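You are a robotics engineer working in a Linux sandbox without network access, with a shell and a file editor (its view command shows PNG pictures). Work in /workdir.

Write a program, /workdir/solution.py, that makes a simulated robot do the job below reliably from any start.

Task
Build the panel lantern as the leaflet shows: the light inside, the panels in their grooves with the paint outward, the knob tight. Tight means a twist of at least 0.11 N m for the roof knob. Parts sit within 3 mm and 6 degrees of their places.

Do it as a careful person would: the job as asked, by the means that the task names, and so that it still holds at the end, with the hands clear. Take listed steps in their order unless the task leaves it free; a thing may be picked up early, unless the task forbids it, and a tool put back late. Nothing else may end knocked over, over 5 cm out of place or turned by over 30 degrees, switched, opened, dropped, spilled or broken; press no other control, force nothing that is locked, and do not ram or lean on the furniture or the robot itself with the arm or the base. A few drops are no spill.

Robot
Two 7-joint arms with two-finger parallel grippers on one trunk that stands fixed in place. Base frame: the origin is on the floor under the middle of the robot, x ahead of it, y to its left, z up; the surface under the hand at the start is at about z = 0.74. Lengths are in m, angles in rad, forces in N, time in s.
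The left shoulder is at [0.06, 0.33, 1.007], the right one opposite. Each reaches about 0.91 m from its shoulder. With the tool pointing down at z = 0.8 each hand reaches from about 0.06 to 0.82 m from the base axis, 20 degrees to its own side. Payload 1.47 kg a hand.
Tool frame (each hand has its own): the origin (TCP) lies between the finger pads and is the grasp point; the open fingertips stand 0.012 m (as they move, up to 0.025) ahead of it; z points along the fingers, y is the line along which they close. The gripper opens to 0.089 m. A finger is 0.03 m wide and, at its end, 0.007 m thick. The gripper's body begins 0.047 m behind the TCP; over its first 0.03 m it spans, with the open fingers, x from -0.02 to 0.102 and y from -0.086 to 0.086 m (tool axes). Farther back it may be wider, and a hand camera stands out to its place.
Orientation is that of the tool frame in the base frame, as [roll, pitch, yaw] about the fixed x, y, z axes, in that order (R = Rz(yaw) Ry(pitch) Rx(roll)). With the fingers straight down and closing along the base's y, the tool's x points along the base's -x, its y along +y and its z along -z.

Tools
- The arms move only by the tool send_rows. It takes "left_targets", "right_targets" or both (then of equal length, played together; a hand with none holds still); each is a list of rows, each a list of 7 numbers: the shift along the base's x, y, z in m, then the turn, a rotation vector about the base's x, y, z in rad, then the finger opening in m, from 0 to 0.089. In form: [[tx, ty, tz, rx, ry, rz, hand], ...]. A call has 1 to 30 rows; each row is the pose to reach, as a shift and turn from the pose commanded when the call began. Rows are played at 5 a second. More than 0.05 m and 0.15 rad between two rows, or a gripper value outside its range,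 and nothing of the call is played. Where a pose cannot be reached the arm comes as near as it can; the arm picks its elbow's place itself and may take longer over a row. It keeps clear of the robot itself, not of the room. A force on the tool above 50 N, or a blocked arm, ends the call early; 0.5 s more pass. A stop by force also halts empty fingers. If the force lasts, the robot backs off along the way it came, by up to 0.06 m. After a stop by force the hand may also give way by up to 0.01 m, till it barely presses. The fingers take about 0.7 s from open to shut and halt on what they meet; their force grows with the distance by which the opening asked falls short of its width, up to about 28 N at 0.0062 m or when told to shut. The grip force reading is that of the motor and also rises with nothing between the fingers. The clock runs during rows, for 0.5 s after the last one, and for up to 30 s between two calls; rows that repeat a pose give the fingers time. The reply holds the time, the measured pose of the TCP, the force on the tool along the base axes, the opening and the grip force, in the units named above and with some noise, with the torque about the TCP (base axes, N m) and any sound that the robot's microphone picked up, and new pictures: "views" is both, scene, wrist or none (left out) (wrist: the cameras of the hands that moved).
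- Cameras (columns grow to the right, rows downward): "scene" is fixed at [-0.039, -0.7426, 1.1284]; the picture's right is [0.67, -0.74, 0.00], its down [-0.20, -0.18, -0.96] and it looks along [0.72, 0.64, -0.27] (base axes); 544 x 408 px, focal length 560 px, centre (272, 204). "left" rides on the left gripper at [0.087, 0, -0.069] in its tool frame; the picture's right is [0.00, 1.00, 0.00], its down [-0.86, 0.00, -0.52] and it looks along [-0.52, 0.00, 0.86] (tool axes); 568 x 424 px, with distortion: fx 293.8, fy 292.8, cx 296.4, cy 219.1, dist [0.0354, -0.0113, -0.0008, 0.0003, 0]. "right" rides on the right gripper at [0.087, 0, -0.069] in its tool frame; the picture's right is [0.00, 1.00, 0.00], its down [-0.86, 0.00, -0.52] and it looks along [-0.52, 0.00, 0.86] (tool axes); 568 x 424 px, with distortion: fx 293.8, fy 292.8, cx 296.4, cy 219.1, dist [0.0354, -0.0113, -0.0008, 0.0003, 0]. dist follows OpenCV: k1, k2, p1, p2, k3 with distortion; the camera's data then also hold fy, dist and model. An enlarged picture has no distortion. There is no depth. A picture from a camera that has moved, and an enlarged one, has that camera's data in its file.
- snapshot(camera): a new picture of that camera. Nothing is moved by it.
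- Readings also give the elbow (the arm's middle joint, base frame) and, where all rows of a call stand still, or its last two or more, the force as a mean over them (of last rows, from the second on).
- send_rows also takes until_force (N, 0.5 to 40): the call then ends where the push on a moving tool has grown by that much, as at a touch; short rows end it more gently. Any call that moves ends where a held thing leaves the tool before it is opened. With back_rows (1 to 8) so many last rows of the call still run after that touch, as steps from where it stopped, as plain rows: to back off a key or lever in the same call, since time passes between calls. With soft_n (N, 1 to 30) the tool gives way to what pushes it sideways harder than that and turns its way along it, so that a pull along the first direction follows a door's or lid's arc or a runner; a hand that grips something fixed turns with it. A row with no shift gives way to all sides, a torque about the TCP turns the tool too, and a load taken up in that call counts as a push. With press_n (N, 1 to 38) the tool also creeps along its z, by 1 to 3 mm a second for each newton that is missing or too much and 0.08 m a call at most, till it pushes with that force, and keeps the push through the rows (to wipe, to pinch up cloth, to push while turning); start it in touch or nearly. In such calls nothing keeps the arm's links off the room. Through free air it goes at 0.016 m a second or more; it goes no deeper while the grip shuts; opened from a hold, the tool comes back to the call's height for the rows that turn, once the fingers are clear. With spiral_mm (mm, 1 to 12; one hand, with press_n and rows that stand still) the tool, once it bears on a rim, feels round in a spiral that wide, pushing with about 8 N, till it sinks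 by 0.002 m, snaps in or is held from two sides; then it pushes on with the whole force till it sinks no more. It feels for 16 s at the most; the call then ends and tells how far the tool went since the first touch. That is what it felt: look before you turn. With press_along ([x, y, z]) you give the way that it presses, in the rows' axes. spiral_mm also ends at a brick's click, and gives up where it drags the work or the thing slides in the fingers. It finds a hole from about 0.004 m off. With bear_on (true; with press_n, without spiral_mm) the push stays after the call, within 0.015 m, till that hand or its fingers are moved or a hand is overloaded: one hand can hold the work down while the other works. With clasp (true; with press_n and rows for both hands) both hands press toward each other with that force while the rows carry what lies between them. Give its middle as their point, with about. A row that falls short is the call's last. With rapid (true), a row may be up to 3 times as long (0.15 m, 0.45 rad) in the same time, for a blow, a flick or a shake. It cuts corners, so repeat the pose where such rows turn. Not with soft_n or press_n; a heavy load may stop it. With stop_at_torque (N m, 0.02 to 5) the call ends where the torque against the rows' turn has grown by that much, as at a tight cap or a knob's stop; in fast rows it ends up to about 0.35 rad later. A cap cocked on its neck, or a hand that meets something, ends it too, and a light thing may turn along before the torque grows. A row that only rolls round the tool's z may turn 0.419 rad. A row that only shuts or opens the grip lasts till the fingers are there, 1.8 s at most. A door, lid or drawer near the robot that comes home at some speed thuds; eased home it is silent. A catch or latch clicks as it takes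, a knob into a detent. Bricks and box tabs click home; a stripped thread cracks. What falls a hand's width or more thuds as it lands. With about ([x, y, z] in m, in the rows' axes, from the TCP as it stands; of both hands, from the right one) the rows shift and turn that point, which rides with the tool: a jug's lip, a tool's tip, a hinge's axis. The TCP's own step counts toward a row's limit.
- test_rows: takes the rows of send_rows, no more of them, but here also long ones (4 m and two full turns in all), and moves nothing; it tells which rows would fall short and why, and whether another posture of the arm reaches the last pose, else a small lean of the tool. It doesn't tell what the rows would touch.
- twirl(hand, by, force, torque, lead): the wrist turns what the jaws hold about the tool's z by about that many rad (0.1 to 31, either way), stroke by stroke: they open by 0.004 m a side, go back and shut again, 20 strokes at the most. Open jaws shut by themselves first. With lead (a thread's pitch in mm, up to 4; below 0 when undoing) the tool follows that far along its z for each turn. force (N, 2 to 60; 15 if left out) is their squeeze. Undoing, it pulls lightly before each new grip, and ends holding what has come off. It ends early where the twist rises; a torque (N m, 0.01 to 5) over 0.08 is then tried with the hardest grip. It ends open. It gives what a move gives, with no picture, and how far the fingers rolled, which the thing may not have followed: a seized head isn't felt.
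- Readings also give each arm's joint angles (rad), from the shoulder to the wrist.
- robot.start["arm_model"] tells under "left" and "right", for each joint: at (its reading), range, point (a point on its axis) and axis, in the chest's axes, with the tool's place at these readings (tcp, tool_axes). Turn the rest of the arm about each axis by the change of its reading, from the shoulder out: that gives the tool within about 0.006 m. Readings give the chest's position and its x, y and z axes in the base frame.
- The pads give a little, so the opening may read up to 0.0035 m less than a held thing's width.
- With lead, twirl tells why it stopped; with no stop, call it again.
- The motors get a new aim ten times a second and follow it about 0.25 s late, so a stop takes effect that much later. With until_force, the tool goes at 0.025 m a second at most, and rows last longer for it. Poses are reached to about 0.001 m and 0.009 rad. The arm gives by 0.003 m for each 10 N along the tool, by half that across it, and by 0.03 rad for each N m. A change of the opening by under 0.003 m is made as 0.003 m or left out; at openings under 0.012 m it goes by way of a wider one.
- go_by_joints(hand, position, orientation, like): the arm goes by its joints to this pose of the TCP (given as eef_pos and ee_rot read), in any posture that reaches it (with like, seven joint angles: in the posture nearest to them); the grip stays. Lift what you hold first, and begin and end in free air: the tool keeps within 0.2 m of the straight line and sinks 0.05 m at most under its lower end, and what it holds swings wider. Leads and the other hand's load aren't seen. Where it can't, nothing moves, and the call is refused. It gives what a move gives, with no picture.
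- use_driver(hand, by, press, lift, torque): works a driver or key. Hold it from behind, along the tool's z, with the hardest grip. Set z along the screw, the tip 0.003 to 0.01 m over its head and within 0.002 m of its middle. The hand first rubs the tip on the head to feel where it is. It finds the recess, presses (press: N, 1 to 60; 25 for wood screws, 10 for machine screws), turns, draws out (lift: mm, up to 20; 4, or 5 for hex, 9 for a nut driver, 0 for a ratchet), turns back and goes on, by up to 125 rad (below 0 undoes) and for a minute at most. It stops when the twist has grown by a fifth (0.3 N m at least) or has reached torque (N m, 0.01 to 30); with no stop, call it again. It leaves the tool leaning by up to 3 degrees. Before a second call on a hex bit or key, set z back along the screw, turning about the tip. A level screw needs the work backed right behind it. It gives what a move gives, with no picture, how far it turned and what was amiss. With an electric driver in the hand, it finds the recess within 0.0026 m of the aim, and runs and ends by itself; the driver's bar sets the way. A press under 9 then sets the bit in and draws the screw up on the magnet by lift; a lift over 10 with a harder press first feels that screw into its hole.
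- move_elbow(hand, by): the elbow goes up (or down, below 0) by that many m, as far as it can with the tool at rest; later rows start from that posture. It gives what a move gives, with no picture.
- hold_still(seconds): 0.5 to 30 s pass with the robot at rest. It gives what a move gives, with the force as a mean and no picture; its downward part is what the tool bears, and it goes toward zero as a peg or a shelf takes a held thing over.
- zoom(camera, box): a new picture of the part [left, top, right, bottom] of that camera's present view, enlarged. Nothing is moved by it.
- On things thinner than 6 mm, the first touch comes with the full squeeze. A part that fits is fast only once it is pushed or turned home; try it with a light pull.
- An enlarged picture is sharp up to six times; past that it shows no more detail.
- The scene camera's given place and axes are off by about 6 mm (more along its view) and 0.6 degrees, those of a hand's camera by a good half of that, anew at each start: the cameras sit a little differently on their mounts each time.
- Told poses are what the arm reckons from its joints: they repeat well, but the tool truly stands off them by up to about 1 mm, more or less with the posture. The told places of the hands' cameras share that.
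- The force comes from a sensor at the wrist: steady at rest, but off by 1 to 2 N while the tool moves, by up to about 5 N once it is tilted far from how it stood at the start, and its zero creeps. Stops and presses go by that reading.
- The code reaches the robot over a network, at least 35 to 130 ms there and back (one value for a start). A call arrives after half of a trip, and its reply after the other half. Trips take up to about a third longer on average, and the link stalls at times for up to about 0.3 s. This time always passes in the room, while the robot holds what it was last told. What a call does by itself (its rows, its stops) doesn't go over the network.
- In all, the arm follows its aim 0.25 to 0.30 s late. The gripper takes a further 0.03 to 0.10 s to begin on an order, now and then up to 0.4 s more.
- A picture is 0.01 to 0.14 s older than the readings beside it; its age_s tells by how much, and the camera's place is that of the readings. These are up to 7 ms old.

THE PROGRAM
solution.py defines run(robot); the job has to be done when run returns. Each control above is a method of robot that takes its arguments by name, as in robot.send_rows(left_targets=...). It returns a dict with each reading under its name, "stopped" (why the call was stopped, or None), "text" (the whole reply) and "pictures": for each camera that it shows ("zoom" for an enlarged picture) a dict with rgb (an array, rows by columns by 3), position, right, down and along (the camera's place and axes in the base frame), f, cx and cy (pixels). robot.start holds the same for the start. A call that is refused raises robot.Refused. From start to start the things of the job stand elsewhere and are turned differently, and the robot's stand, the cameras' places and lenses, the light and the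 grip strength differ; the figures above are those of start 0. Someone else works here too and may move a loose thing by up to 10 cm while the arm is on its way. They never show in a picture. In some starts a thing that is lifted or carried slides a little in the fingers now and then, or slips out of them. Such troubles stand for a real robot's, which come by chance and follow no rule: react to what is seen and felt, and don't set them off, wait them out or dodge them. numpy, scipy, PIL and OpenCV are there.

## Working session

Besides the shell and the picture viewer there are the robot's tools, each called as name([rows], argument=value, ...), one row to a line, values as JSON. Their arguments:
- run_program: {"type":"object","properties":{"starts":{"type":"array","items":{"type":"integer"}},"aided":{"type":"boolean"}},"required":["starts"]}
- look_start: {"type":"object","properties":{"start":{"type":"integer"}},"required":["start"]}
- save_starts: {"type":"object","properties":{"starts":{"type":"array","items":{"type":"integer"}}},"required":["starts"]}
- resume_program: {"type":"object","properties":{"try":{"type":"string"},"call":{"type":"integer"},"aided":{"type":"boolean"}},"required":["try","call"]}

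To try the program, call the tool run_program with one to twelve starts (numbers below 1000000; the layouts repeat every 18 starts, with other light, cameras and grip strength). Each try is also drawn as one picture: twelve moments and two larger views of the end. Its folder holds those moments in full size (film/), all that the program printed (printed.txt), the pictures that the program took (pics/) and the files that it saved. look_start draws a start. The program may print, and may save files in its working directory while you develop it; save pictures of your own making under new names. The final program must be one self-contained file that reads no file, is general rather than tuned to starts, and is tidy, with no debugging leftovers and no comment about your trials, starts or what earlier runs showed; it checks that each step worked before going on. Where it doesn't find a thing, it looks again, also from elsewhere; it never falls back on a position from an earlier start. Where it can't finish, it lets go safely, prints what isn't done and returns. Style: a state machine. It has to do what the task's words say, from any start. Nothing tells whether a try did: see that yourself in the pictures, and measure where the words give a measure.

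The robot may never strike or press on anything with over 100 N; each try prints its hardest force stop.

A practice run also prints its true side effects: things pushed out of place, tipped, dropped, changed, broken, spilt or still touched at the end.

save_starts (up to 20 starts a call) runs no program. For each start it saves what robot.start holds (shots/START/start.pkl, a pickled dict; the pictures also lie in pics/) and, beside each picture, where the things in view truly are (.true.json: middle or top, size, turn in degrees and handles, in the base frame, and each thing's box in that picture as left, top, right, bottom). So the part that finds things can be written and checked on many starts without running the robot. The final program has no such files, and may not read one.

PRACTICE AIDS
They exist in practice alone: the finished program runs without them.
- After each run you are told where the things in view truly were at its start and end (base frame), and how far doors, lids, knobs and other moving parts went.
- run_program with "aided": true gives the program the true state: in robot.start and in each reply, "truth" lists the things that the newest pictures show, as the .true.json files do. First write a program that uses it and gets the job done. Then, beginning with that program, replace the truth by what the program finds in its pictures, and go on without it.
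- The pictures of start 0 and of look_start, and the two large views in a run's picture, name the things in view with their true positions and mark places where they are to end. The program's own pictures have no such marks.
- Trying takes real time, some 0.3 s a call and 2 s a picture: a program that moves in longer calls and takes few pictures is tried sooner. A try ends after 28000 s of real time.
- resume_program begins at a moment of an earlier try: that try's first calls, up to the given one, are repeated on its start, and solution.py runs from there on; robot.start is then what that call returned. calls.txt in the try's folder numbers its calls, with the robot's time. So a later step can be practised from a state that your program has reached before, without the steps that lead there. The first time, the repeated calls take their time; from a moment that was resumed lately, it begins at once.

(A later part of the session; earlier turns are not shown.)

```bash
cd /workdir; wc -l src/*.py; cat src/70_job.py
```

```text
   188 src/10_geometry.py
   247 src/20_shapes.py
   274 src/30_vision.py
    96 src/35_stereo.py
   206 src/40_arm.py
   137 src/50_bench.py
   242 src/60_plan.py
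   582 src/70_job.py
  1972 total

# ---------------------------------------------------------------- the job

State = enum.Enum('State', 'SURVEY HUNT ARRANGE DRAG CHOOSE NUDGE PICK ALIGN INSERT GAUGE SCREW RELEASE CHECK RECOVER FINISH END')


class Step(collections.namedtuple('Step', 'name parts host seat')):
    def is_done(self):
        return any(t.seat is not None and length((t.seat - self.seat)[:3, 3]) < MM for t in self.parts)


OVERVIEWS = [(0, 0), (0.07, 0.06), (-0.05, 0.14)]      # ahead, aside
STATIONS = [(0, 30), (70, -5), (-70, -5)]           # turn and tilt of the hand, in degrees, for a fallen part
TWIST = 0.15                                        # N m, for the knob
STANDING = freedom(1.5, 1.5, 0.5, 1, 1, 3)          # a part in a block or in the lantern
TOLERANCE = {LIGHT: 0.35 * MM, POST: 0.25 * MM, PANEL: 0.25 * MM, ROOF: 1 * MM, KNOB: 0.4 * MM}
HOME = {LIGHT: 2.4 * MM, POST: 5 * MM, PANEL: 8 * MM, ROOF: 4 * MM, KNOB: 9.5 * MM}      # a touch lower down means "in"
SEARCH = [(0, 0), (0, 0), (1.8, 0), (-1.8, 0), (0, 1.8), (0, -1.8), (3.2, 1), (-3.2, -1), (2, -2), (-2, 2), (4.5, 0), (-4.5, 0)]


class Job:
    MOST_TROUBLES = 30
    MOST_RETRIES = 10
    MOST_DETOURS = 12

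    def __init__(self, robot):
        self.link = Link(robot)
        self.arms = [Arm(self.link, 'left'), Arm(self.link, 'right')]
        self.bench = bench = Bench()
        self.planner = Planner(bench, self.arms)
        self.steps = ([Step('the light', [bench.light], bench.base, LIGHT_SEAT)]
                      + [Step(f'post {k + 1}', bench.posts, bench.base, m) for k, m in enumerate(POST_SEATS)]
                      + [Step(f'panel {k + 1}', bench.panels, bench.base, m) for k, m in enumerate(PANEL_SEATS)]
                      + [Step('the roof', [bench.roof], bench.base, ROOF_SEAT),
                         Step('the knob', [bench.knob], bench.roof, KNOB_SEAT)])
        self.state = State.SURVEY
        self.move = None
        self.stuck = None           # a part that can't be taken where it lies
        self.troubles = 0
        self.retries = 0            # troubles since the last part went in
        self.detours = 0            # parts set down elsewhere or pushed since then
        self.missing = set()        # parts hunted in vain since then
        self.surveys = 0            # in a row

    def open_steps(self):
        return [step for step in self.steps if not step.is_done()]

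    def run(self):
        while self.state is not State.END:
            try:
                self.state = getattr(self, self.state.name.lower())()
            except Trouble as trouble:
                print(f'{self.state.name}: {trouble}')
                self.troubles += 1
                self.retries += 1
                self.state = State.RECOVER if self.troubles <= self.MOST_TROUBLES else State.FINISH

    # ------------------------------------------------------------ getting about

    def body(self, arm):
        """Points of the hand and of what it holds, in the tool frame."""
        held = [carry(t.local, t.shape.skin) for t in self.bench.all if t.carrier is arm]
        return np.concatenate([hand_skin(arm.opening)] + held)

    def travel(self, arm, goal):
        across, down = self.planner.route(arm, goal, self.body(arm))
        arm.parked = False
        arm.move(*across)
        if down and arm.feel(*down, force=6):
            raise Trouble(f'the {arm.side} hand met something on its way down')

    def unwind(self, arm, tilt=10 * DEG):
        """Lifts the hand well above all things, sets the arm's joints there, and gives the tool this tilt."""
        arm.parked = False
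        arm.play(arm.path(self.planner.way_up(arm, arm.aim, self.body(arm)), 0.035))
        heading = arm.bearing(arm.aim[:3, 3])
        out = 0.5 if is_level(arm.aim) or tilt > 60 * DEG else 0.36
        high = tool_pose(arm.shoulder + (out * np.cos(heading), out * np.sin(heading), 0.08), heading, 10 * DEG)
        way = [shifted(arm.aim, high[:3, 3] - arm.aim[:3, 3])]
        if is_level(arm.aim):
            way += [tool_pose(high[:3, 3], heading, tool_angles(arm.aim)[1]), high]
        arm.play(arm.path(way, 0.035))
        arm.unwind(high)
        arm.move(tool_pose(high[:3, 3], heading, tilt))

    def park(self, arm):
        if not arm.parked:
            if arm.wound_up:
                self.unwind(arm)
            self.travel(arm, tool_pose((0.38, arm.sign * 0.42, 1.08), 0, 30 * DEG))
            arm.parked = True

    def take_turn(self, arm):
        """Gets the other arm out of the way, and this one into shape."""
        self.park(self.arms[arm is self.arms[0]])
        if arm.wound_up and not self.move:
            self.unwind(arm)
        return arm

    def nearest_arm(self, place):
        return self.take_turn(min(self.arms, key=lambda arm: length(place - arm.shoulder)))

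    # ------------------------------------------------------------ looking

    def overview(self, ahead=0.0, aside=0.0):
        """One picture from each hand, high above the table."""
        shots = []
        for arm in sorted(self.arms, key=lambda arm: arm.parked):
            view = arm.drawn_in(tool_pose((0.51 + ahead, arm.sign * (0.19 + aside) - 0.06, 1.11), 0, 30 * DEG))
            if arm.table_colour is None:
                arm.unwind(view)
            self.travel(arm, view)
            shots.append(arm.snapshot())
            if arm.table_colour is None:
                arm.table_colour = shots[-1].table_colour()
        return shots

    def calibrate(self, arm):
        """Finds how the camera sits on the hand, from several views of the base."""
        bench, base, shots = self.bench, self.bench.base, []
        self.take_turn(arm)
        for turn, tilt, distance in ((0, 30, 0.24), (50, 35, 0.22), (90, 5, 0.24), (-45, 30, 0.32), (-90, 10, 0.24)):
            self.travel(arm, self.planner.vantage(arm, base.place, turn * DEG, tilt * DEG, distance))
            shots.append(arm.zoom(base.points, 20))
            result = fit(shots, BASE, upright(*base.place[:2], TABLE_Z, yaw_of(base.pose)), freedom(10, 10, 0, 0, 0, 10),
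                         bench.things([base]), 8 * MM, mount_slack=freedom(3, 3, 4, 0.6, 0.6, 0.6))
            if result.share < 0.65:
                arm.mount = np.eye(4)
                raise Trouble(f'the {arm.side} camera does not show the base where it should be')
            base.pose = result.pose
        arm.calibrated = True

    def survey(self):
        """Sees that each loose thing is where it was, and looks for those that are not."""
        bench = self.bench
        shots = self.overview(*OVERVIEWS[self.surveys % len(OVERVIEWS)])
        self.surveys += 1
        for arm in self.arms[::-1]:
            if not arm.calibrated:
                if not any(bench.find([shot], bench.base) for shot in sorted(shots, key=lambda shot: shot.arm is not arm)):
                    raise Trouble('the base is not seen')
                self.calibrate(arm)
        if bench.table is None:
            bench.outline_table(shots)
        loose = [t for t in bench.all if t.carrier is None and t.shape not in (POST, PANEL) and t not in bench.fallen]
        for thing in loose:
            if thing not in bench.lost and thing.stands and thing is not bench.leaflet:
                fits = [result for result in (bench.fit([shot], thing) for shot in shots) if result.count >= 20]
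                if fits and max(result.share for result in fits) < 0.6:
                    bench.lost.add(thing)
        for thing in loose:
            if thing in bench.lost:
                bench.find(shots, thing)
        if not any(post.carrier is bench.post_block for post in bench.posts):
            bench.lost.discard(bench.post_block)
        if bench.lost - bench.fallen and self.surveys % len(OVERVIEWS):
            return State.SURVEY
        if bench.lost - set(bench.parts):
            raise Trouble('not found: ' + ', '.join(t.shape.name for t in bench.lost))
        self.surveys = 0
        return State.HUNT

    def stereo_views(self, arm, spot, turn, tilt):
        """Five pictures of all round a spot: from one place, and from four sides of there."""
        arm.opening = arm.OPEN
        middle = arm.drawn_in(shifted(self.planner.vantage(arm, spot, turn, tilt, 0.24), 0.03 * UP), 0.04)
        right, down = (middle @ arm.camera)[:3, :2].T
        around, shots = spot + skin(boxes((-100, 100, -100, 100, 0, 0), (0, 0, 0, 0, 0, 100)), 0.1), []
        for by in (0 * UP, down, -down, right, -right):
            self.travel(arm, self.planner.roomy(arm, shifted(middle, 0.04 * by), hand_skin(arm.OPEN)))
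            shots.append(arm.zoom(around, 0))
        return shots

    def look_round(self, part, spot, hunches):
        """The pose of a lost part near a spot, from up to three sides, or None."""
        bench, arm = self.bench, self.nearest_arm(spot)
        shots, cloud, best = [], np.zeros((0, 2, 3)), None
        for station, (turn, tilt) in enumerate(STATIONS):
            views = self.stereo_views(arm, spot, turn * DEG, tilt * DEG)
            for thing in bench.things() if not station else ():
                if thing.carrier is not bench.base and views[0].sees(thing.points, ()).mean() > 0.5:
                    bench.refit(views[:3], thing, *((ON_TABLE, 5 * MM) if thing.stands else (STANDING, 2 * MM)))
            shots += views[1:]
            cloud = bench.unexplained(np.concatenate([cloud, point_cloud(views)]))
            merit, best = bench.locate(part, shots, cloud, hunches + [best] * (best is not None))
            if merit > (1, 0.7, 0.45)[station]:
                return best
            if merit > 0.4:
                spot = np.array([*carry(best, part.shape.middle)[:2], spot[2]])
            elif not hunches and not any(len(clump) > 25 and np.ptp(clump[:, 0], axis=0).max() < 0.2 for clump in clumps(cloud)):
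                break
        return None

    def hunt(self):
        """Looks for a lost part where it was last, and then all over the table."""
        bench = self.bench
        part = next((t for t in bench.parts if t in bench.lost - self.missing), None)
        if part is None:
            return State.ARRANGE
        step = self.open_steps()[0]
        seat = step.host.pose @ step.seat
        spots = sorted(grid((0.54, 0.7), np.arange(-0.5, 0.25, 0.18), TABLE_Z + 0.02).reshape(-1, 3),
                       key=lambda spot: length(spot - part.middle))
        places = [(spot, []) for spot in spots]
        if part in bench.fallen:
            places.insert(0, (np.array([*part.middle[:2], TABLE_Z + 0.02]), [seat]))
        for spot, hunches in places:
            m = self.look_round(part, spot, hunches)
            if m is not None:
                bench.lost.discard(part)
                bench.fallen.discard(part)
                part.pose = m
                if part in step.parts and part is not bench.knob and alike(part.shape, m, seat, 2.5 * MM):
                    part.build_in(step.host, step.seat)
                return State.HUNT
        print(f'A {part.shape.name} is not found.')
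        self.missing.add(part)
        return State.HUNT

    def miss(self, part):
        """A part is not where it was: a survey finds it if it has only been slid along, else a hunt."""
        if self.retries or not part.stands or part.shape is POST:
            self.bench.lose(part)
        raise Trouble(f'the {part.shape.name} is not where it was')

    def study(self, part):
        """Looks at a part from near by: where it is, and how its grooves or its paint face."""
        bench, arm = self.bench, self.nearest_arm(part.place)
        middle = carry(part.pose, (0, 0, 0.6 * part.shape.height))
        if part.shape is PANEL:
            middle += 0.1 * part.pose[:3, 1] * np.sign(part.pose[:3, 1] @ arm.inward(part.pose))
        self.travel(arm, self.planner.vantage(arm, middle, (0, 25, -25)[self.retries % 3] * DEG))
        if part.carrier and not bench.refit([arm.zoom(part.carrier.points, 20)], part.carrier, ON_TABLE, 5 * MM):
            raise Trouble(f'the {part.carrier.shape.name} is not where it was')
        shot = arm.zoom(part.points, 15)
        if not bench.refit([shot], part, *((STANDING, 2.5 * MM) if part.carrier else (ON_TABLE, 5 * MM))):
            self.miss(part)
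        if part.shape is POST:
            part.pose = grooves_ahead(shot, part.pose)
        if part.shape is PANEL:
            part.pose = paint_ahead(shot, part.pose, bench.things([part]))

    def look_at_held(self, shot):
        """Measures how the part sits in the fingers; it may have slid or swung."""
        move = self.move
        part, pads = move.part, move.grasp.pads
        slack = move.grasp.slack * ((1, 1, 0, 1, 0.25, 1) if move.gauged else 1)
        others = self.bench.things([part, move.host])
        shape = PANEL_END_ON if part.shape is PANEL and move.grasp.width < 0.01 else part.shape
        slides = [(aside, 0, 0) for aside in (0, 2, -2)] + [(0, down, 0) for down in np.arange(2, move.grasp.overlap / MM, 2)]
        if shape is not PANEL_END_ON:
            slides += [(0, 0, swing) for swing in (4, -4, 8, -8, 14, -14, 22, -22)]
        guesses = (shifted(part.pose @ pads @ pose((0, aside * MM, 0), (0, swing * DEG, 0)) @ inverse(pads), -down * MM * UP)
                   for aside, down, swing in slides)
        result = best_fit([shot], shape, guesses, slack, others, (2 if part.shape is PANEL else 3.5) * MM, pads)
        if result.share >= 0.5:
            move.gauged &= length(result.pose[:3, 3] - part.place) < 2 * MM
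            part.pose = result.pose
        elif move.host or move.is_empty:
            raise Trouble(f'the {part.shape.name} is not seen in the fingers')

    def look_at_seat(self, shot):
        """Measures where the part has to go."""
        move, bench = self.move, self.bench
        if move.host is None:
            return move.seat
        in_view = len(visible_edges(shot, move.host.shape, move.host.pose, [move.part])[0]) >= 20
        if in_view and not bench.refit([shot], move.host, freedom(3, 3, 0.7, 0, 0, 2), 5 * MM):
            raise Trouble(f'the {move.host.shape.name} is not where it was')
        target = move.target
        if move.part.shape is PANEL and move.host is bench.base:
            grooves = []
            for side in (-1, 1):
                post = min(bench.posts, key=lambda t: length(t.place - carry(target, (side * 43 * MM, 0, 0))))
                top = carry(post.pose, np.array([(*corner, 104) for corner in GROOVED]) * MM)
                if shot.sees(top, bench.things([post])).mean() > 0.25:
                    bench.refit([shot], post, freedom(0.5, 0.5, 0.2, 0.4, 0.4, 1.5), 1.2 * MM)
                grooves.append(min(carry(post.pose, np.array([(6, 0, 104), (0, 6, 104)]) * MM),
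                                   key=lambda p: length((p - target[:3, 3])[:2])))
< truncated lines 290-303 >
...ase_path()])
        for thing in (bench.light, bench.knob):
            if thing.carrier is None and thing not in bench.lost and distance_to(swept, thing.pose, thing.shape.solids).min() < 0.015:
                self.study(thing)
                self.move = planner.move_aside(thing, keep_off=swept)
                if self.move is None:
                    raise Trouble(f'the {thing.shape.name} is in the way of the base')
                return State.PICK
        return State.DRAG

    def drag(self):
        """Slides the base by shut fingers in its recess."""
        bench, base, arm = self.bench, self.bench.base, self.nearest_arm(self.bench.base.place)
        path = self.planner.base_path()

        def in_recess(place, tilt):
            m = tool_pose(place + UP * (16 * MM + 9 * MM * np.sin(tilt)), arm.bearing(base.place), tilt)
            return shifted(m, -tip_ahead(0) * m[:3, 2])

        tilt = next((t for t in (0, 10 * DEG, 20 * DEG) if arm.reaches(shifted(in_recess(base.place, t), 0.04 * UP), 0.004)),
                    30 * DEG)
        arm.opening = 0.0
        self.travel(arm, shifted(in_recess(base.place, tilt), 0.04 * UP))
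        if not bench.refit([arm.zoom(base.points, 20)], base):
            raise Trouble('the base is not where it was')
        floor = in_recess(base.place, tilt)
        if not arm.feel(shifted(floor, -9 * MM * UP), force=4, step=2 * MM) or arm.pose[2, 3] > floor[2, 3] + 3 * MM:
            raise Trouble('the fingers did not find the recess')
        start, way = shifted(arm.aim, 2 * MM * UP), path[-1] - path[0]
        places = path + [path[-1] + 7 * MM * way / length(way)]
        if arm.play([shifted(start, place - path[0]) for place in places], until_force=10):
            raise Trouble('the base does not slide')
        arm.move(shifted(arm.aim, 0.04 * UP - 4 * MM * way / length(way)))
        base.pose = shifted(base.pose, way)
        self.travel(arm, self.planner.vantage(arm, base.place))
        if not bench.find([arm.snapshot()], base, base.place[:2] - 0.03, base.place[:2] + 0.03):
            raise Trouble('the base is not seen after sliding it')
        return State.ARRANGE

    # ------------------------------------------------------------ one part after the other

    def choose(self):
        """Takes the next step's nearest part, a stray one first; it is stood up first if it can't go in as it lies."""
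        if not self.open_steps():
            return State.FINISH
        step, planner = self.open_steps()[0], self.planner
        parts = [t for t in step.parts if t.seat is None and t not in self.bench.lost]
        if not parts:
            return State.HUNT if self.bench.lost - self.missing else State.FINISH
        for part in sorted(parts, key=lambda t: (t.carrier is not None,
                                                 min(length(t.place - arm.shoulder) for arm in self.arms))):
            is_upright = lean_of(part.pose) < 10 * DEG
            if is_upright:
                self.study(part)
            ready = is_upright or part.shape not in (POST, PANEL)
            self.move = ready and planner.move_in(part, step.host, step.seat) or planner.move_aside(part)
            if self.move:
                break
        self.stuck = parts[0]
        self.detours += not self.move or self.move.host is not step.host
        return State.FINISH if self.detours > self.MOST_DETOURS else State.PICK if self.move else State.NUDGE

    def nudge(self):
        """Pushes a part that can't be taken where it lies into the open."""
        part = self.stuck
        arm, behind, way = self.planner.nudge(part)
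        self.take_turn(arm).opening = 0.0
        self.travel(arm, shifted(behind, 0.01 * UP))
        self.bench.lose(part)
        if arm.feel(shifted(behind, -4 * MM * UP), force=3, step=MM):
            arm.move(shifted(arm.aim, 1.2 * MM * UP))
        arm.feel(shifted(arm.aim, way), force=4)
        arm.move(shifted(arm.aim, -5 * MM * way / length(way) + 2 * MM * UP))
        part.pose = shifted(part.pose, way)
        return State.SURVEY

    def pick(self):
        move, bench = self.move, self.bench
        part, grasp, arm = move.part, move.grasp, self.take_turn(move.arm)
        back = way_back(part.pose @ grasp.tool)
        arm.opening = grasp.opening
        self.travel(arm, arm.drawn_in(shifted(part.pose @ grasp.tool, 0.04 * back), 0.003))
        shot = arm.zoom(part.points, 40 if part.carrier else 10)
        if part.carrier:
            bench.refit([shot], part.carrier, freedom(3, 3, 0, 0, 0, 1), 4 * MM)
        if not bench.refit([shot], part, *((ON_TABLE, 4 * MM) if part.stands else (STANDING, 2.5 * MM))):
            self.miss(part)
        goal = part.pose @ grasp.tool
        if arm.feel(shifted(goal, 0.03 * back), goal, force=6) and length((arm.pose - goal)[:3, 3]) > 2.5 * MM:
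            arm.move(shifted(arm.aim, 0.025 * back))
            self.miss(part)
        if part.shape is PANEL and grasp.width > 0.07:      # its thin edges are reached by feeling for what it lies on
            reach_out = (tip_ahead(grasp.width) - tip_ahead(grasp.opening)) * -goal[2, 2]
            floor = arm.feel(shifted(goal, -(reach_out + 1.5 * MM) * back), force=3, step=MM)
            arm.move(shifted(arm.aim, (reach_out + 0.4 * MM) * back) if floor else goal)
        arm.set_fingers(0)
        if move.is_empty or arm.gap > grasp.width + 2 * MM:
            arm.set_fingers(grasp.opening)
            arm.move(shifted(arm.aim, 0.025 * back))
            self.miss(part)
        if part is bench.knob and length(part.place - carry(bench.roof.pose, KNOB_SEAT[:3, 3])) < 8 * MM:
            self.unscrew()
        part.carrier, part.local = arm, inverse(grasp.tool)
        arm.move(shifted(arm.aim, 0.022 * back), step=8 * MM)
        return State.ALIGN

    def unscrew(self):
        arm = self.move.arm
        for _ in range(5):
            arm.twirl(-31, 0.3)
            if arm.gap < self.move.grasp.width + 2 * MM:
                arm.opening = 0.0
                return
        raise Trouble('the knob does not come off')

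    def align(self):
        """Brings the part just above its seat, by pictures that show both."""
        move = self.move
        part, arm = move.part, self.take_turn(move.arm)
        foot = part.shape.skin[part.shape.skin[:, 2] == 0]
        tolerance = TOLERANCE[part.shape] if move.host else 2 * MM
        hover = shifted(move.target @ inverse(part.local), (move.entry + 4 * MM) * UP)
        if is_level(hover) != is_level(arm.aim):
            self.unwind(arm, tool_angles(hover)[1])
        if length((hover - arm.aim)[:2, 3]) > 0.015 or arm.aim[2, 3] > hover[2, 3] + 0.04:
            arm.parked = False
            arm.move(*self.planner.route(arm, hover, self.body(arm))[0])
        for _ in range(5):
            around = carry(move.target, skin(boxes((-54, 54, -40, 40, 0, 0))) + move.entry * UP)
            shot = arm.zoom(np.concatenate([part.points, around]))
            self.look_at_held(shot)
            move.goal = self.look_at_seat(shot) @ inverse(part.local)
            search = tolerance * np.array([*SEARCH[move.tries], 0]) @ upright(0, 0, 0, tool_angles(move.goal)[0])[:3, :3].T
            hover = shifted(move.goal, (move.entry + 3 * MM) * UP + search)
            off = carry(hover @ part.local, foot) - carry(part.pose, foot)
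            inside = off[:, 2].min() > 6 * MM and np.abs(off[:, :2]).max() < 2 * MM
            if inside or np.abs(off[:, :2]).max() < 1.4 * tolerance and np.abs(off[:, 2]).max() < 2 * MM:
                break
            if off[:, 2].min() < -8 * MM:
                way = [m for m in self.planner.way_up(arm, hover, self.body(arm))[::-1] if m[2, 3] < arm.aim[2, 3]]
                if arm.feel(*way, shifted(hover, 2 * MM * UP), force=4):
                    self.count_try()
                    return State.GAUGE if move.host else State.INSERT
            else:
                arm.home_in(hover, carry(part.local, foot), tolerance)
        return State.INSERT

    def height_left(self):
        return self.move.arm.pose[2, 3] - self.move.goal[2, 3]

    def at_height(self, height):
        """The pose straight above or below the present one that leaves the part so high over its seat."""
        return shifted(self.move.arm.aim, (height - self.height_left()) * UP)

    def insert(self):
        """Lowers the part till it touches, and tells by the height whether it is in."""
        move, arm = self.move, self.move.arm
        if move.host is None:
            arm.feel(self.at_height(-0.015), force=3, step=2 * MM)
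            return State.RELEASE
        home = HOME[move.part.shape]
        touched = self.height_left() > move.entry and arm.feel(self.at_height(move.entry - 4 * MM), force=3, step=MM)
        for force in (4, 7):
            if not touched or home <= self.height_left() < move.entry - 3 * MM:
                touched = arm.feel(self.at_height(-7 * MM), force=force, step=3 * MM)
        if touched and self.height_left() < home:
            return State.SCREW if move.host is self.bench.roof else State.RELEASE
        self.count_try()
        if not move.gauged or abs(self.height_left() - move.entry) > 1.5 * MM:
            return State.GAUGE
        arm.move(self.at_height(move.entry + 0.028), step=0.015)
        return State.ALIGN

    def count_try(self):
        self.move.tries += 1
        if self.move.tries == len(SEARCH):
            raise Trouble(f'the {self.move.part.shape.name} does not go in')

    def gauge(self):
        """Touches down beside the seat, which tells how far the part hangs down."""
        move, arm, part = self.move, self.move.arm, self.move.part
        above = self.at_height(max(self.height_left(), move.entry) + 8 * MM)
        beside = shifted(above, 7.5 * MM * above[:3, 1])
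        arm.move(above, beside, step=0.015)
        if not arm.feel(self.at_height(move.entry - 12 * MM), force=3, step=2 * MM):
            raise Trouble(f'the {part.shape.name} does not touch down where it should')
        part.pose = shifted(part.pose, (move.entry - self.height_left()) * UP)
        move.gauged = True
        arm.move(beside, shifted(above, 0.02 * UP), step=0.015)
        return State.ALIGN

    def screw(self):
        """Runs the knob down lightly, so that the lantern does not turn along, and then draws it tight."""
        move, bench, arm = self.move, self.bench, self.move.arm
        tight = False
        for _ in range(7):
            tight = arm.twirl(31, 0.07) and arm.twirl(1, TWIST)
            if tight:
                break
        move.part.build_in(bench.roof, KNOB_SEAT)
        self.move = None
        shot = arm.zoom(bench.roof.points)
        turned = [bench.roof.pose @ upright(0, 0, 0, turn * DEG) for turn in (-5, 0, -10, -15, -20)]    # it gives a little
        roof = best_fit([shot], ROOF, turned, ON_TABLE, [bench.knob])
        if roof.share > 0.6:
            bench.base.pose = roof.pose @ inverse(bench.roof.local)
        seen = roof.share > 0.6 and bench.refit([shot], bench.knob, freedom(0.3, 0.3, 4, 0.1, 0.1, 0), 5 * MM)
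        if not (tight and seen and length((bench.knob.local - KNOB_SEAT)[:3, 3]) < 2.5 * MM):
            bench.lose(bench.knob)
            raise Trouble('the knob is not tight in its place')
        return State.CHOOSE

    def release(self):
        move = self.move
        part, arm = move.part, move.arm
        if part.shape is POST and move.host is self.bench.base:
            outward = move.target[:3, :3] @ (-1, -1, 0)
            arm.move(shifted(arm.aim, 0.8 * MM * outward + 0.5 * MM * UP))
        part.ride_with(move.host)
        arm.set_fingers(move.grasp.width + 0.014)
        arm.move(shifted(arm.aim, 0.025 * way_back(arm.aim)), step=0.012)
        part.local = move.seat
        if move.host is self.bench.base:
            part.build_in(move.host, move.seat)
            return State.CHECK
        self.move = None
        if move.host is None and not part.stands:
            self.bench.lose(part)
        return State.HUNT

    def check(self):
        """Sees that the new part sits in its seat."""
        bench, part, arm = self.bench, self.move.part, self.move.arm
        self.move = None
        for turn, tilt in ((0, 30), (50, 15), (-50, 15)):
            self.travel(arm, self.planner.vantage(arm, bench.base.place + 0.1 * UP, turn * DEG, tilt * DEG, 0.18))
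            shot = arm.zoom(np.concatenate([part.points, bench.base.points]))
            if bench.refit([shot], bench.base) and bench.refit([shot], part, STANDING, 2 * MM):
                self.retries, self.detours, self.missing = 0, 0, set()
                return State.CHOOSE
        bench.lose(part)
        raise Trouble(f'the {part.shape.name} is not seen in its place')

    def recover(self):
        """Looks round anew; a part that is still in the hand gets a second try, and is then set down first."""
        move, self.move = self.move, None
        if move and move.part.carrier is move.arm and not move.is_empty:
            self.move = self.move_on(move)
        if not self.move:
            self.let_go()
        return State.FINISH if self.retries >= self.MOST_RETRIES else State.ALIGN if self.move else State.SURVEY

    def move_on(self, move):
        arm, part = move.arm, move.part
        arm.play(arm.path(self.planner.way_up(arm, arm.aim, self.body(arm)) or [arm.aim], 0.02))
        if move.is_first:
            move.tries, move.gauged, move.is_first = 0, False, False
            return move
        grasp = move.grasp._replace(tool=inverse(part.local))
        return self.planner.move_aside(part, grasp, slots=move.host is self.bench.base)

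    def let_go(self):
        """Sets down on the table whatever a hand still holds, if only by its flame, peg or stud."""
        for part in [t for t in self.bench.parts if t.carrier in self.arms]:
            arm = part.carrier
            with contextlib.suppress(Trouble):
                arm.set_fingers(0)
                if arm.gap > 2 * MM:
                    part.pose = shifted(part.pose, -0.02 * UP)
                    for _, spot in self.planner.free_spots(part, arm, np.zeros((0, 3)))[:1]:
                        above = shifted(arm.aim, (spot - part.middle) * (1, 1, 0))
                        arm.move(*self.planner.route(arm, above, self.body(arm))[0])
                    arm.feel(shifted(arm.aim, (TABLE_Z - 0.03 - part.points[:, 2].min()) * UP), force=3)
                    arm.set_fingers(arm.gap + 0.014)
            self.bench.lose(part)

    def finish(self):
        self.let_go()
        for arm in self.arms:
            try:
                self.park(arm)
            except Trouble as trouble:
                print(f'FINISH: {trouble}')
        left = ', '.join(step.name for step in self.open_steps())
        print(f'Not done: {left}.' if left else 'The lantern is built.')
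        return State.END


def run(robot):
    Job(robot).run()
```

```bash
cd /workdir; cat src/40_arm.py
```

```text
# ---------------------------------------------------------------- arms

class Link:
    """The robot and its newest readings."""

    def __init__(self, robot):
        self.robot = robot
        self.readings = robot.start

    def call(self, name, **arguments):
        try:
            reply = getattr(self.robot, name)(**arguments)
        except self.robot.Refused as refusal:
            raise Trouble(f'{name} was refused: {refusal}') from None
        if 'left_eef_pos' in reply:
            self.readings = reply
        return reply


Posture = collections.namedtuple('Posture', 'spare twist bend')


class Arm:
    OPEN = 0.089
    UPPER, FORE = 0.2977, 0.3512
    SPAN = 0.646            # shoulder to wrist, all but stretched
    TOOL = 0.2467           # wrist to TCP, along the tool
    CRANK = 0.076           # wrist to TCP, across the tool
    MOST_TWIST = 2.45       # of the last joint

    def __init__(self, link, side):
        self.link, self.side = link, side
        self.sign = 1 if side == 'left' else -1
        start = link.robot.start
        self.shoulder = np.add(start['chest position'], start['arm_model'][side]['point'][0])
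        self.lens = {key: start['pictures'][side][key] for key in ('f', 'cx', 'cy')}
        self.picture_size = np.array(start['pictures'][side]['rgb'].shape[1::-1])
        self.camera = inverse(self.pose) @ camera_pose(start['pictures'][side])
        self.mount = np.eye(4)          # the camera's true pose in its told frame
        self.calibrated = self.parked = False
        self.table_colour = None
        self.dice = np.random.default_rng(0)
        self.opening = self.OPEN
        self.aim = self.pose            # the commanded pose

    def reading(self, name):
        return np.array(self.link.readings[f'{self.side}_{name}'])

    @property
    def pose(self):
        m = pose(self.reading('eef_pos'))
        m[:3, :3] = Rotation.from_euler('xyz', self.reading('ee_rot')).as_matrix()
        return m

    @property
    def gap(self):
        return float(self.reading('finger_gap'))

    def bearing(self, place):
        return np.arctan2(place[1] - self.shoulder[1], place[0] - self.shoulder[0])

    def posture(self, m):
        """With the elbow on top: the reach left over, the last joint's twist and the wrist's downward bend."""
        line = m[:3, 3] - self.TOOL * m[:3, 2] - self.shoulder
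        x, y, z = line @ m[:3, :3]
        wrist = line - self.CRANK * m[:3, :2] @ (x, y) / np.hypot(x, y)
        span, level = length(wrist), np.hypot(*wrist[:2])
        corner = np.arccos(np.clip((span ** 2 + self.FORE ** 2 - self.UPPER ** 2) / (2 * span * self.FORE), -1, 1))
        forearm_dip = corner + 0.22 - np.arctan2(wrist[2], level)
        tool_dip = np.arctan2(-m[2, 2], m[:2, 2] @ wrist[:2] / level)
        return Posture(self.SPAN - span, np.arctan2(y, x), tool_dip - forearm_dip)

    def reaches(self, m, spare=0.0):
        posture = self.posture(m)
        return posture.spare >= spare and abs(posture.twist) <= self.MOST_TWIST

    @property
    def wound_up(self):
        """Whether the elbow or the wrist has wandered far from its usual posture."""
        joints = self.reading('joint angles')
        return np.abs(joints[[0, 2, 4]]).max() > 1.8 or joints[5] < 0

    def inward(self, m):
        way = (self.shoulder - m[:3, 3]) * (1, 1, 0)
        return way / length(way)

    def drawn_in(self, m, spare=0.008):
        """The pose, moved level toward the shoulder as far as the reach needs."""
        for step in np.arange(0, 0.3, 0.004):
            nearer = shifted(m, step * self.inward(m))
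            if self.posture(nearer).spare >= spare:
                return nearer
        raise Trouble('a pose is out of reach')

    def line(self, a, b, step, turn_step=0.13):
        """Poses from a to b, turning the way round that the last joint allows."""
        first, last = tool_angles(a), tool_angles(b)
        for angles, m in ((first, a), (last, b)):
            bearing = self.bearing(m[:3, 3])
            angles[0] = bearing + wrap(angles[0] - bearing)
        way = b[:3, 3] - a[:3, 3]
        count = int(max(1, np.ceil(length(way) / step - 0.01), np.ceil(length(last - first) / turn_step)))
        return [tool_pose(a[:3, 3] + way * k / count, *(first + (last - first) * k / count))
                for k in range(1, count + 1)]

    def play(self, path, opening=None, **options):
        """Goes through the poses; returns why it stopped early, or None."""
        if opening is not None:
            self.opening = float(np.clip(opening, 0, self.OPEN))
        while path:
            rows = []
            for m in path[:30]:
                turn = turn_between(self.aim, m)
                if rows and length(turn) > 2.8:
                    break
                rows.append([float(v) for v in (*(m[:3, 3] - self.aim[:3, 3]), *turn, self.opening)])
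            reply = self.link.call('send_rows', **{f'{self.side}_targets': rows}, **options)
            asked, got = path[len(rows) - 1], self.pose
            astray = length((got - asked)[:3, 3]) > 2.5 * MM or length(turn_between(asked, got)) > 0.016
            self.aim = got if astray or reply['stopped'] else asked
            if reply['stopped']:
                return reply['stopped']
            path = path[len(rows):]
        return None

    def path(self, goals, step):
        return [m for a, b in zip([self.aim, *goals], goals) for m in self.line(a, b, step)]

    def move(self, *goals, step=0.035):
        """Goes through free air by way of the goals and comes to rest."""
        for may_retry in (True, False):
            stopped = self.play(self.path(goals, step) + [goals[-1]])
            if not stopped and length(self.pose[:3, 3] - goals[-1][:3, 3]) < 4 * MM:
                return
            if stopped or not may_retry:
                raise Trouble(f'the {self.side} hand did not arrive: {stopped or "out of reach"}')
            self.link.call('move_elbow', hand=self.side, by=0.15)       # a lowered elbow shortens the reach
            self.aim, goals = self.pose, goals[-1:]

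    def feel(self, *goals, force, step=5 * MM):
        """Goes slowly by way of the goals; tells whether a touch stopped it."""
        before, way = self.reading('contact_force'), (goals[-1] - self.aim)[:3, 3]
        stopped = self.play(self.path(goals, step), until_force=force)
        if stopped and 'left the tool' in stopped:
            raise Trouble(f'the {self.side} hand lost what it held')
        if (before - self.reading('contact_force')) @ way > 0.75 * force * length(way):
            self.aim, stopped = self.pose, 'a touch at the very end'
        return stopped is not None

    def home_in(self, goal, points, tolerance):
        """Brings points (in the tool frame) to where they are at the goal, seen from above.

        The arm takes poses only in steps of about 1 mm and half a degree, but tells them more finely.
        So poses near the goal are tried until one is good.
        """
        middle, bias = pose(carry(goal, points).mean(0)), np.zeros(3)
        for attempt in range(16):
            miss = (carry(self.pose, points) - carry(goal, points)) * (1, 1, 0)
            if abs(self.pose[2, 3] - goal[2, 3]) < 1.2 * MM and np.abs(miss).max() < tolerance * (1 + attempt / 20):
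                return
            bias += 0.4 * miss.mean(0) * (attempt > 0)
            lean = pose(turn=self.dice.uniform(-0.35, 0.35, 3) * DEG * (attempt > 0))
            near = shifted(middle @ lean @ inverse(middle) @ goal, -bias)
            self.move(shifted(near, self.dice.uniform((-1, -1, 1), (1, 1, 2)) * MM), near)

    def set_fingers(self, opening):
        self.play([self.aim], opening)

    def twirl(self, by, torque):
        """Turns what the jaws hold along an M8 thread; tells whether the twist rose to the torque."""
        stopped = self.link.call('twirl', hand=self.side, by=by, lead=float(1.25 * np.sign(by)), torque=torque)['stopped']
        self.aim, self.opening = self.pose, self.gap
        return stopped is not None and 'twist' in stopped

    def unwind(self, goal):
        """Goes to the goal by the joints, into the posture with the elbow on top; stays if there is no such way."""
        bearing = self.bearing(goal[:3, 3])
        like = [-self.sign * bearing, 0.1, 0, 1.8, 0, 1.3, self.sign * wrap(tool_angles(goal)[0] - bearing)]
        with contextlib.suppress(Trouble):
            self.link.call('go_by_joints', hand=self.side, position=goal[:3, 3].tolist(), like=[float(v) for v in like],
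                           orientation=Rotation.from_matrix(goal[:3, :3]).as_euler('xyz').tolist())
        self.aim = self.pose

    def snapshot(self):
        return Shot(self.link.call('snapshot', camera=self.side)['pictures'][self.side], self)

    def zoom(self, points, margin=10):
        """An enlarged picture that holds the points."""
        local = carry(inverse(self.pose @ self.camera @ self.mount), points)
        pixels = local[:, :2] / np.maximum(local[:, 2:], 0.01) * self.lens['f'] + (self.lens['cx'], self.lens['cy'])
        low, high = (np.clip(p, 0, self.picture_size) for p in (pixels.min(0) - margin, pixels.max(0) + margin))
        size = self.picture_size * max(((high - low) / self.picture_size).max(), 0.2)
        low = np.clip((low + high - size) / 2, 0, self.picture_size - size)
        reply = self.link.call('zoom', camera=self.side, box=[int(v) for v in (*low, *(low + size))])
        return Shot(reply['pictures']['zoom'], self)

    def looking_at(self, point, heading, tilt, distance):
        """The tool pose that has the point in the middle of the picture, or above it where the wrist bends no further."""
        eye = point - distance * (tool_pose(point, heading, tilt) @ self.camera)[:3, 2]
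        for less in np.arange(0, 26, 5) * DEG:
            m = tool_pose(point, heading, tilt - less)
            m = shifted(m, eye - (m @ self.camera)[:3, 3])
            if self.posture(m).bend > 0.2:
                break
        return m
```

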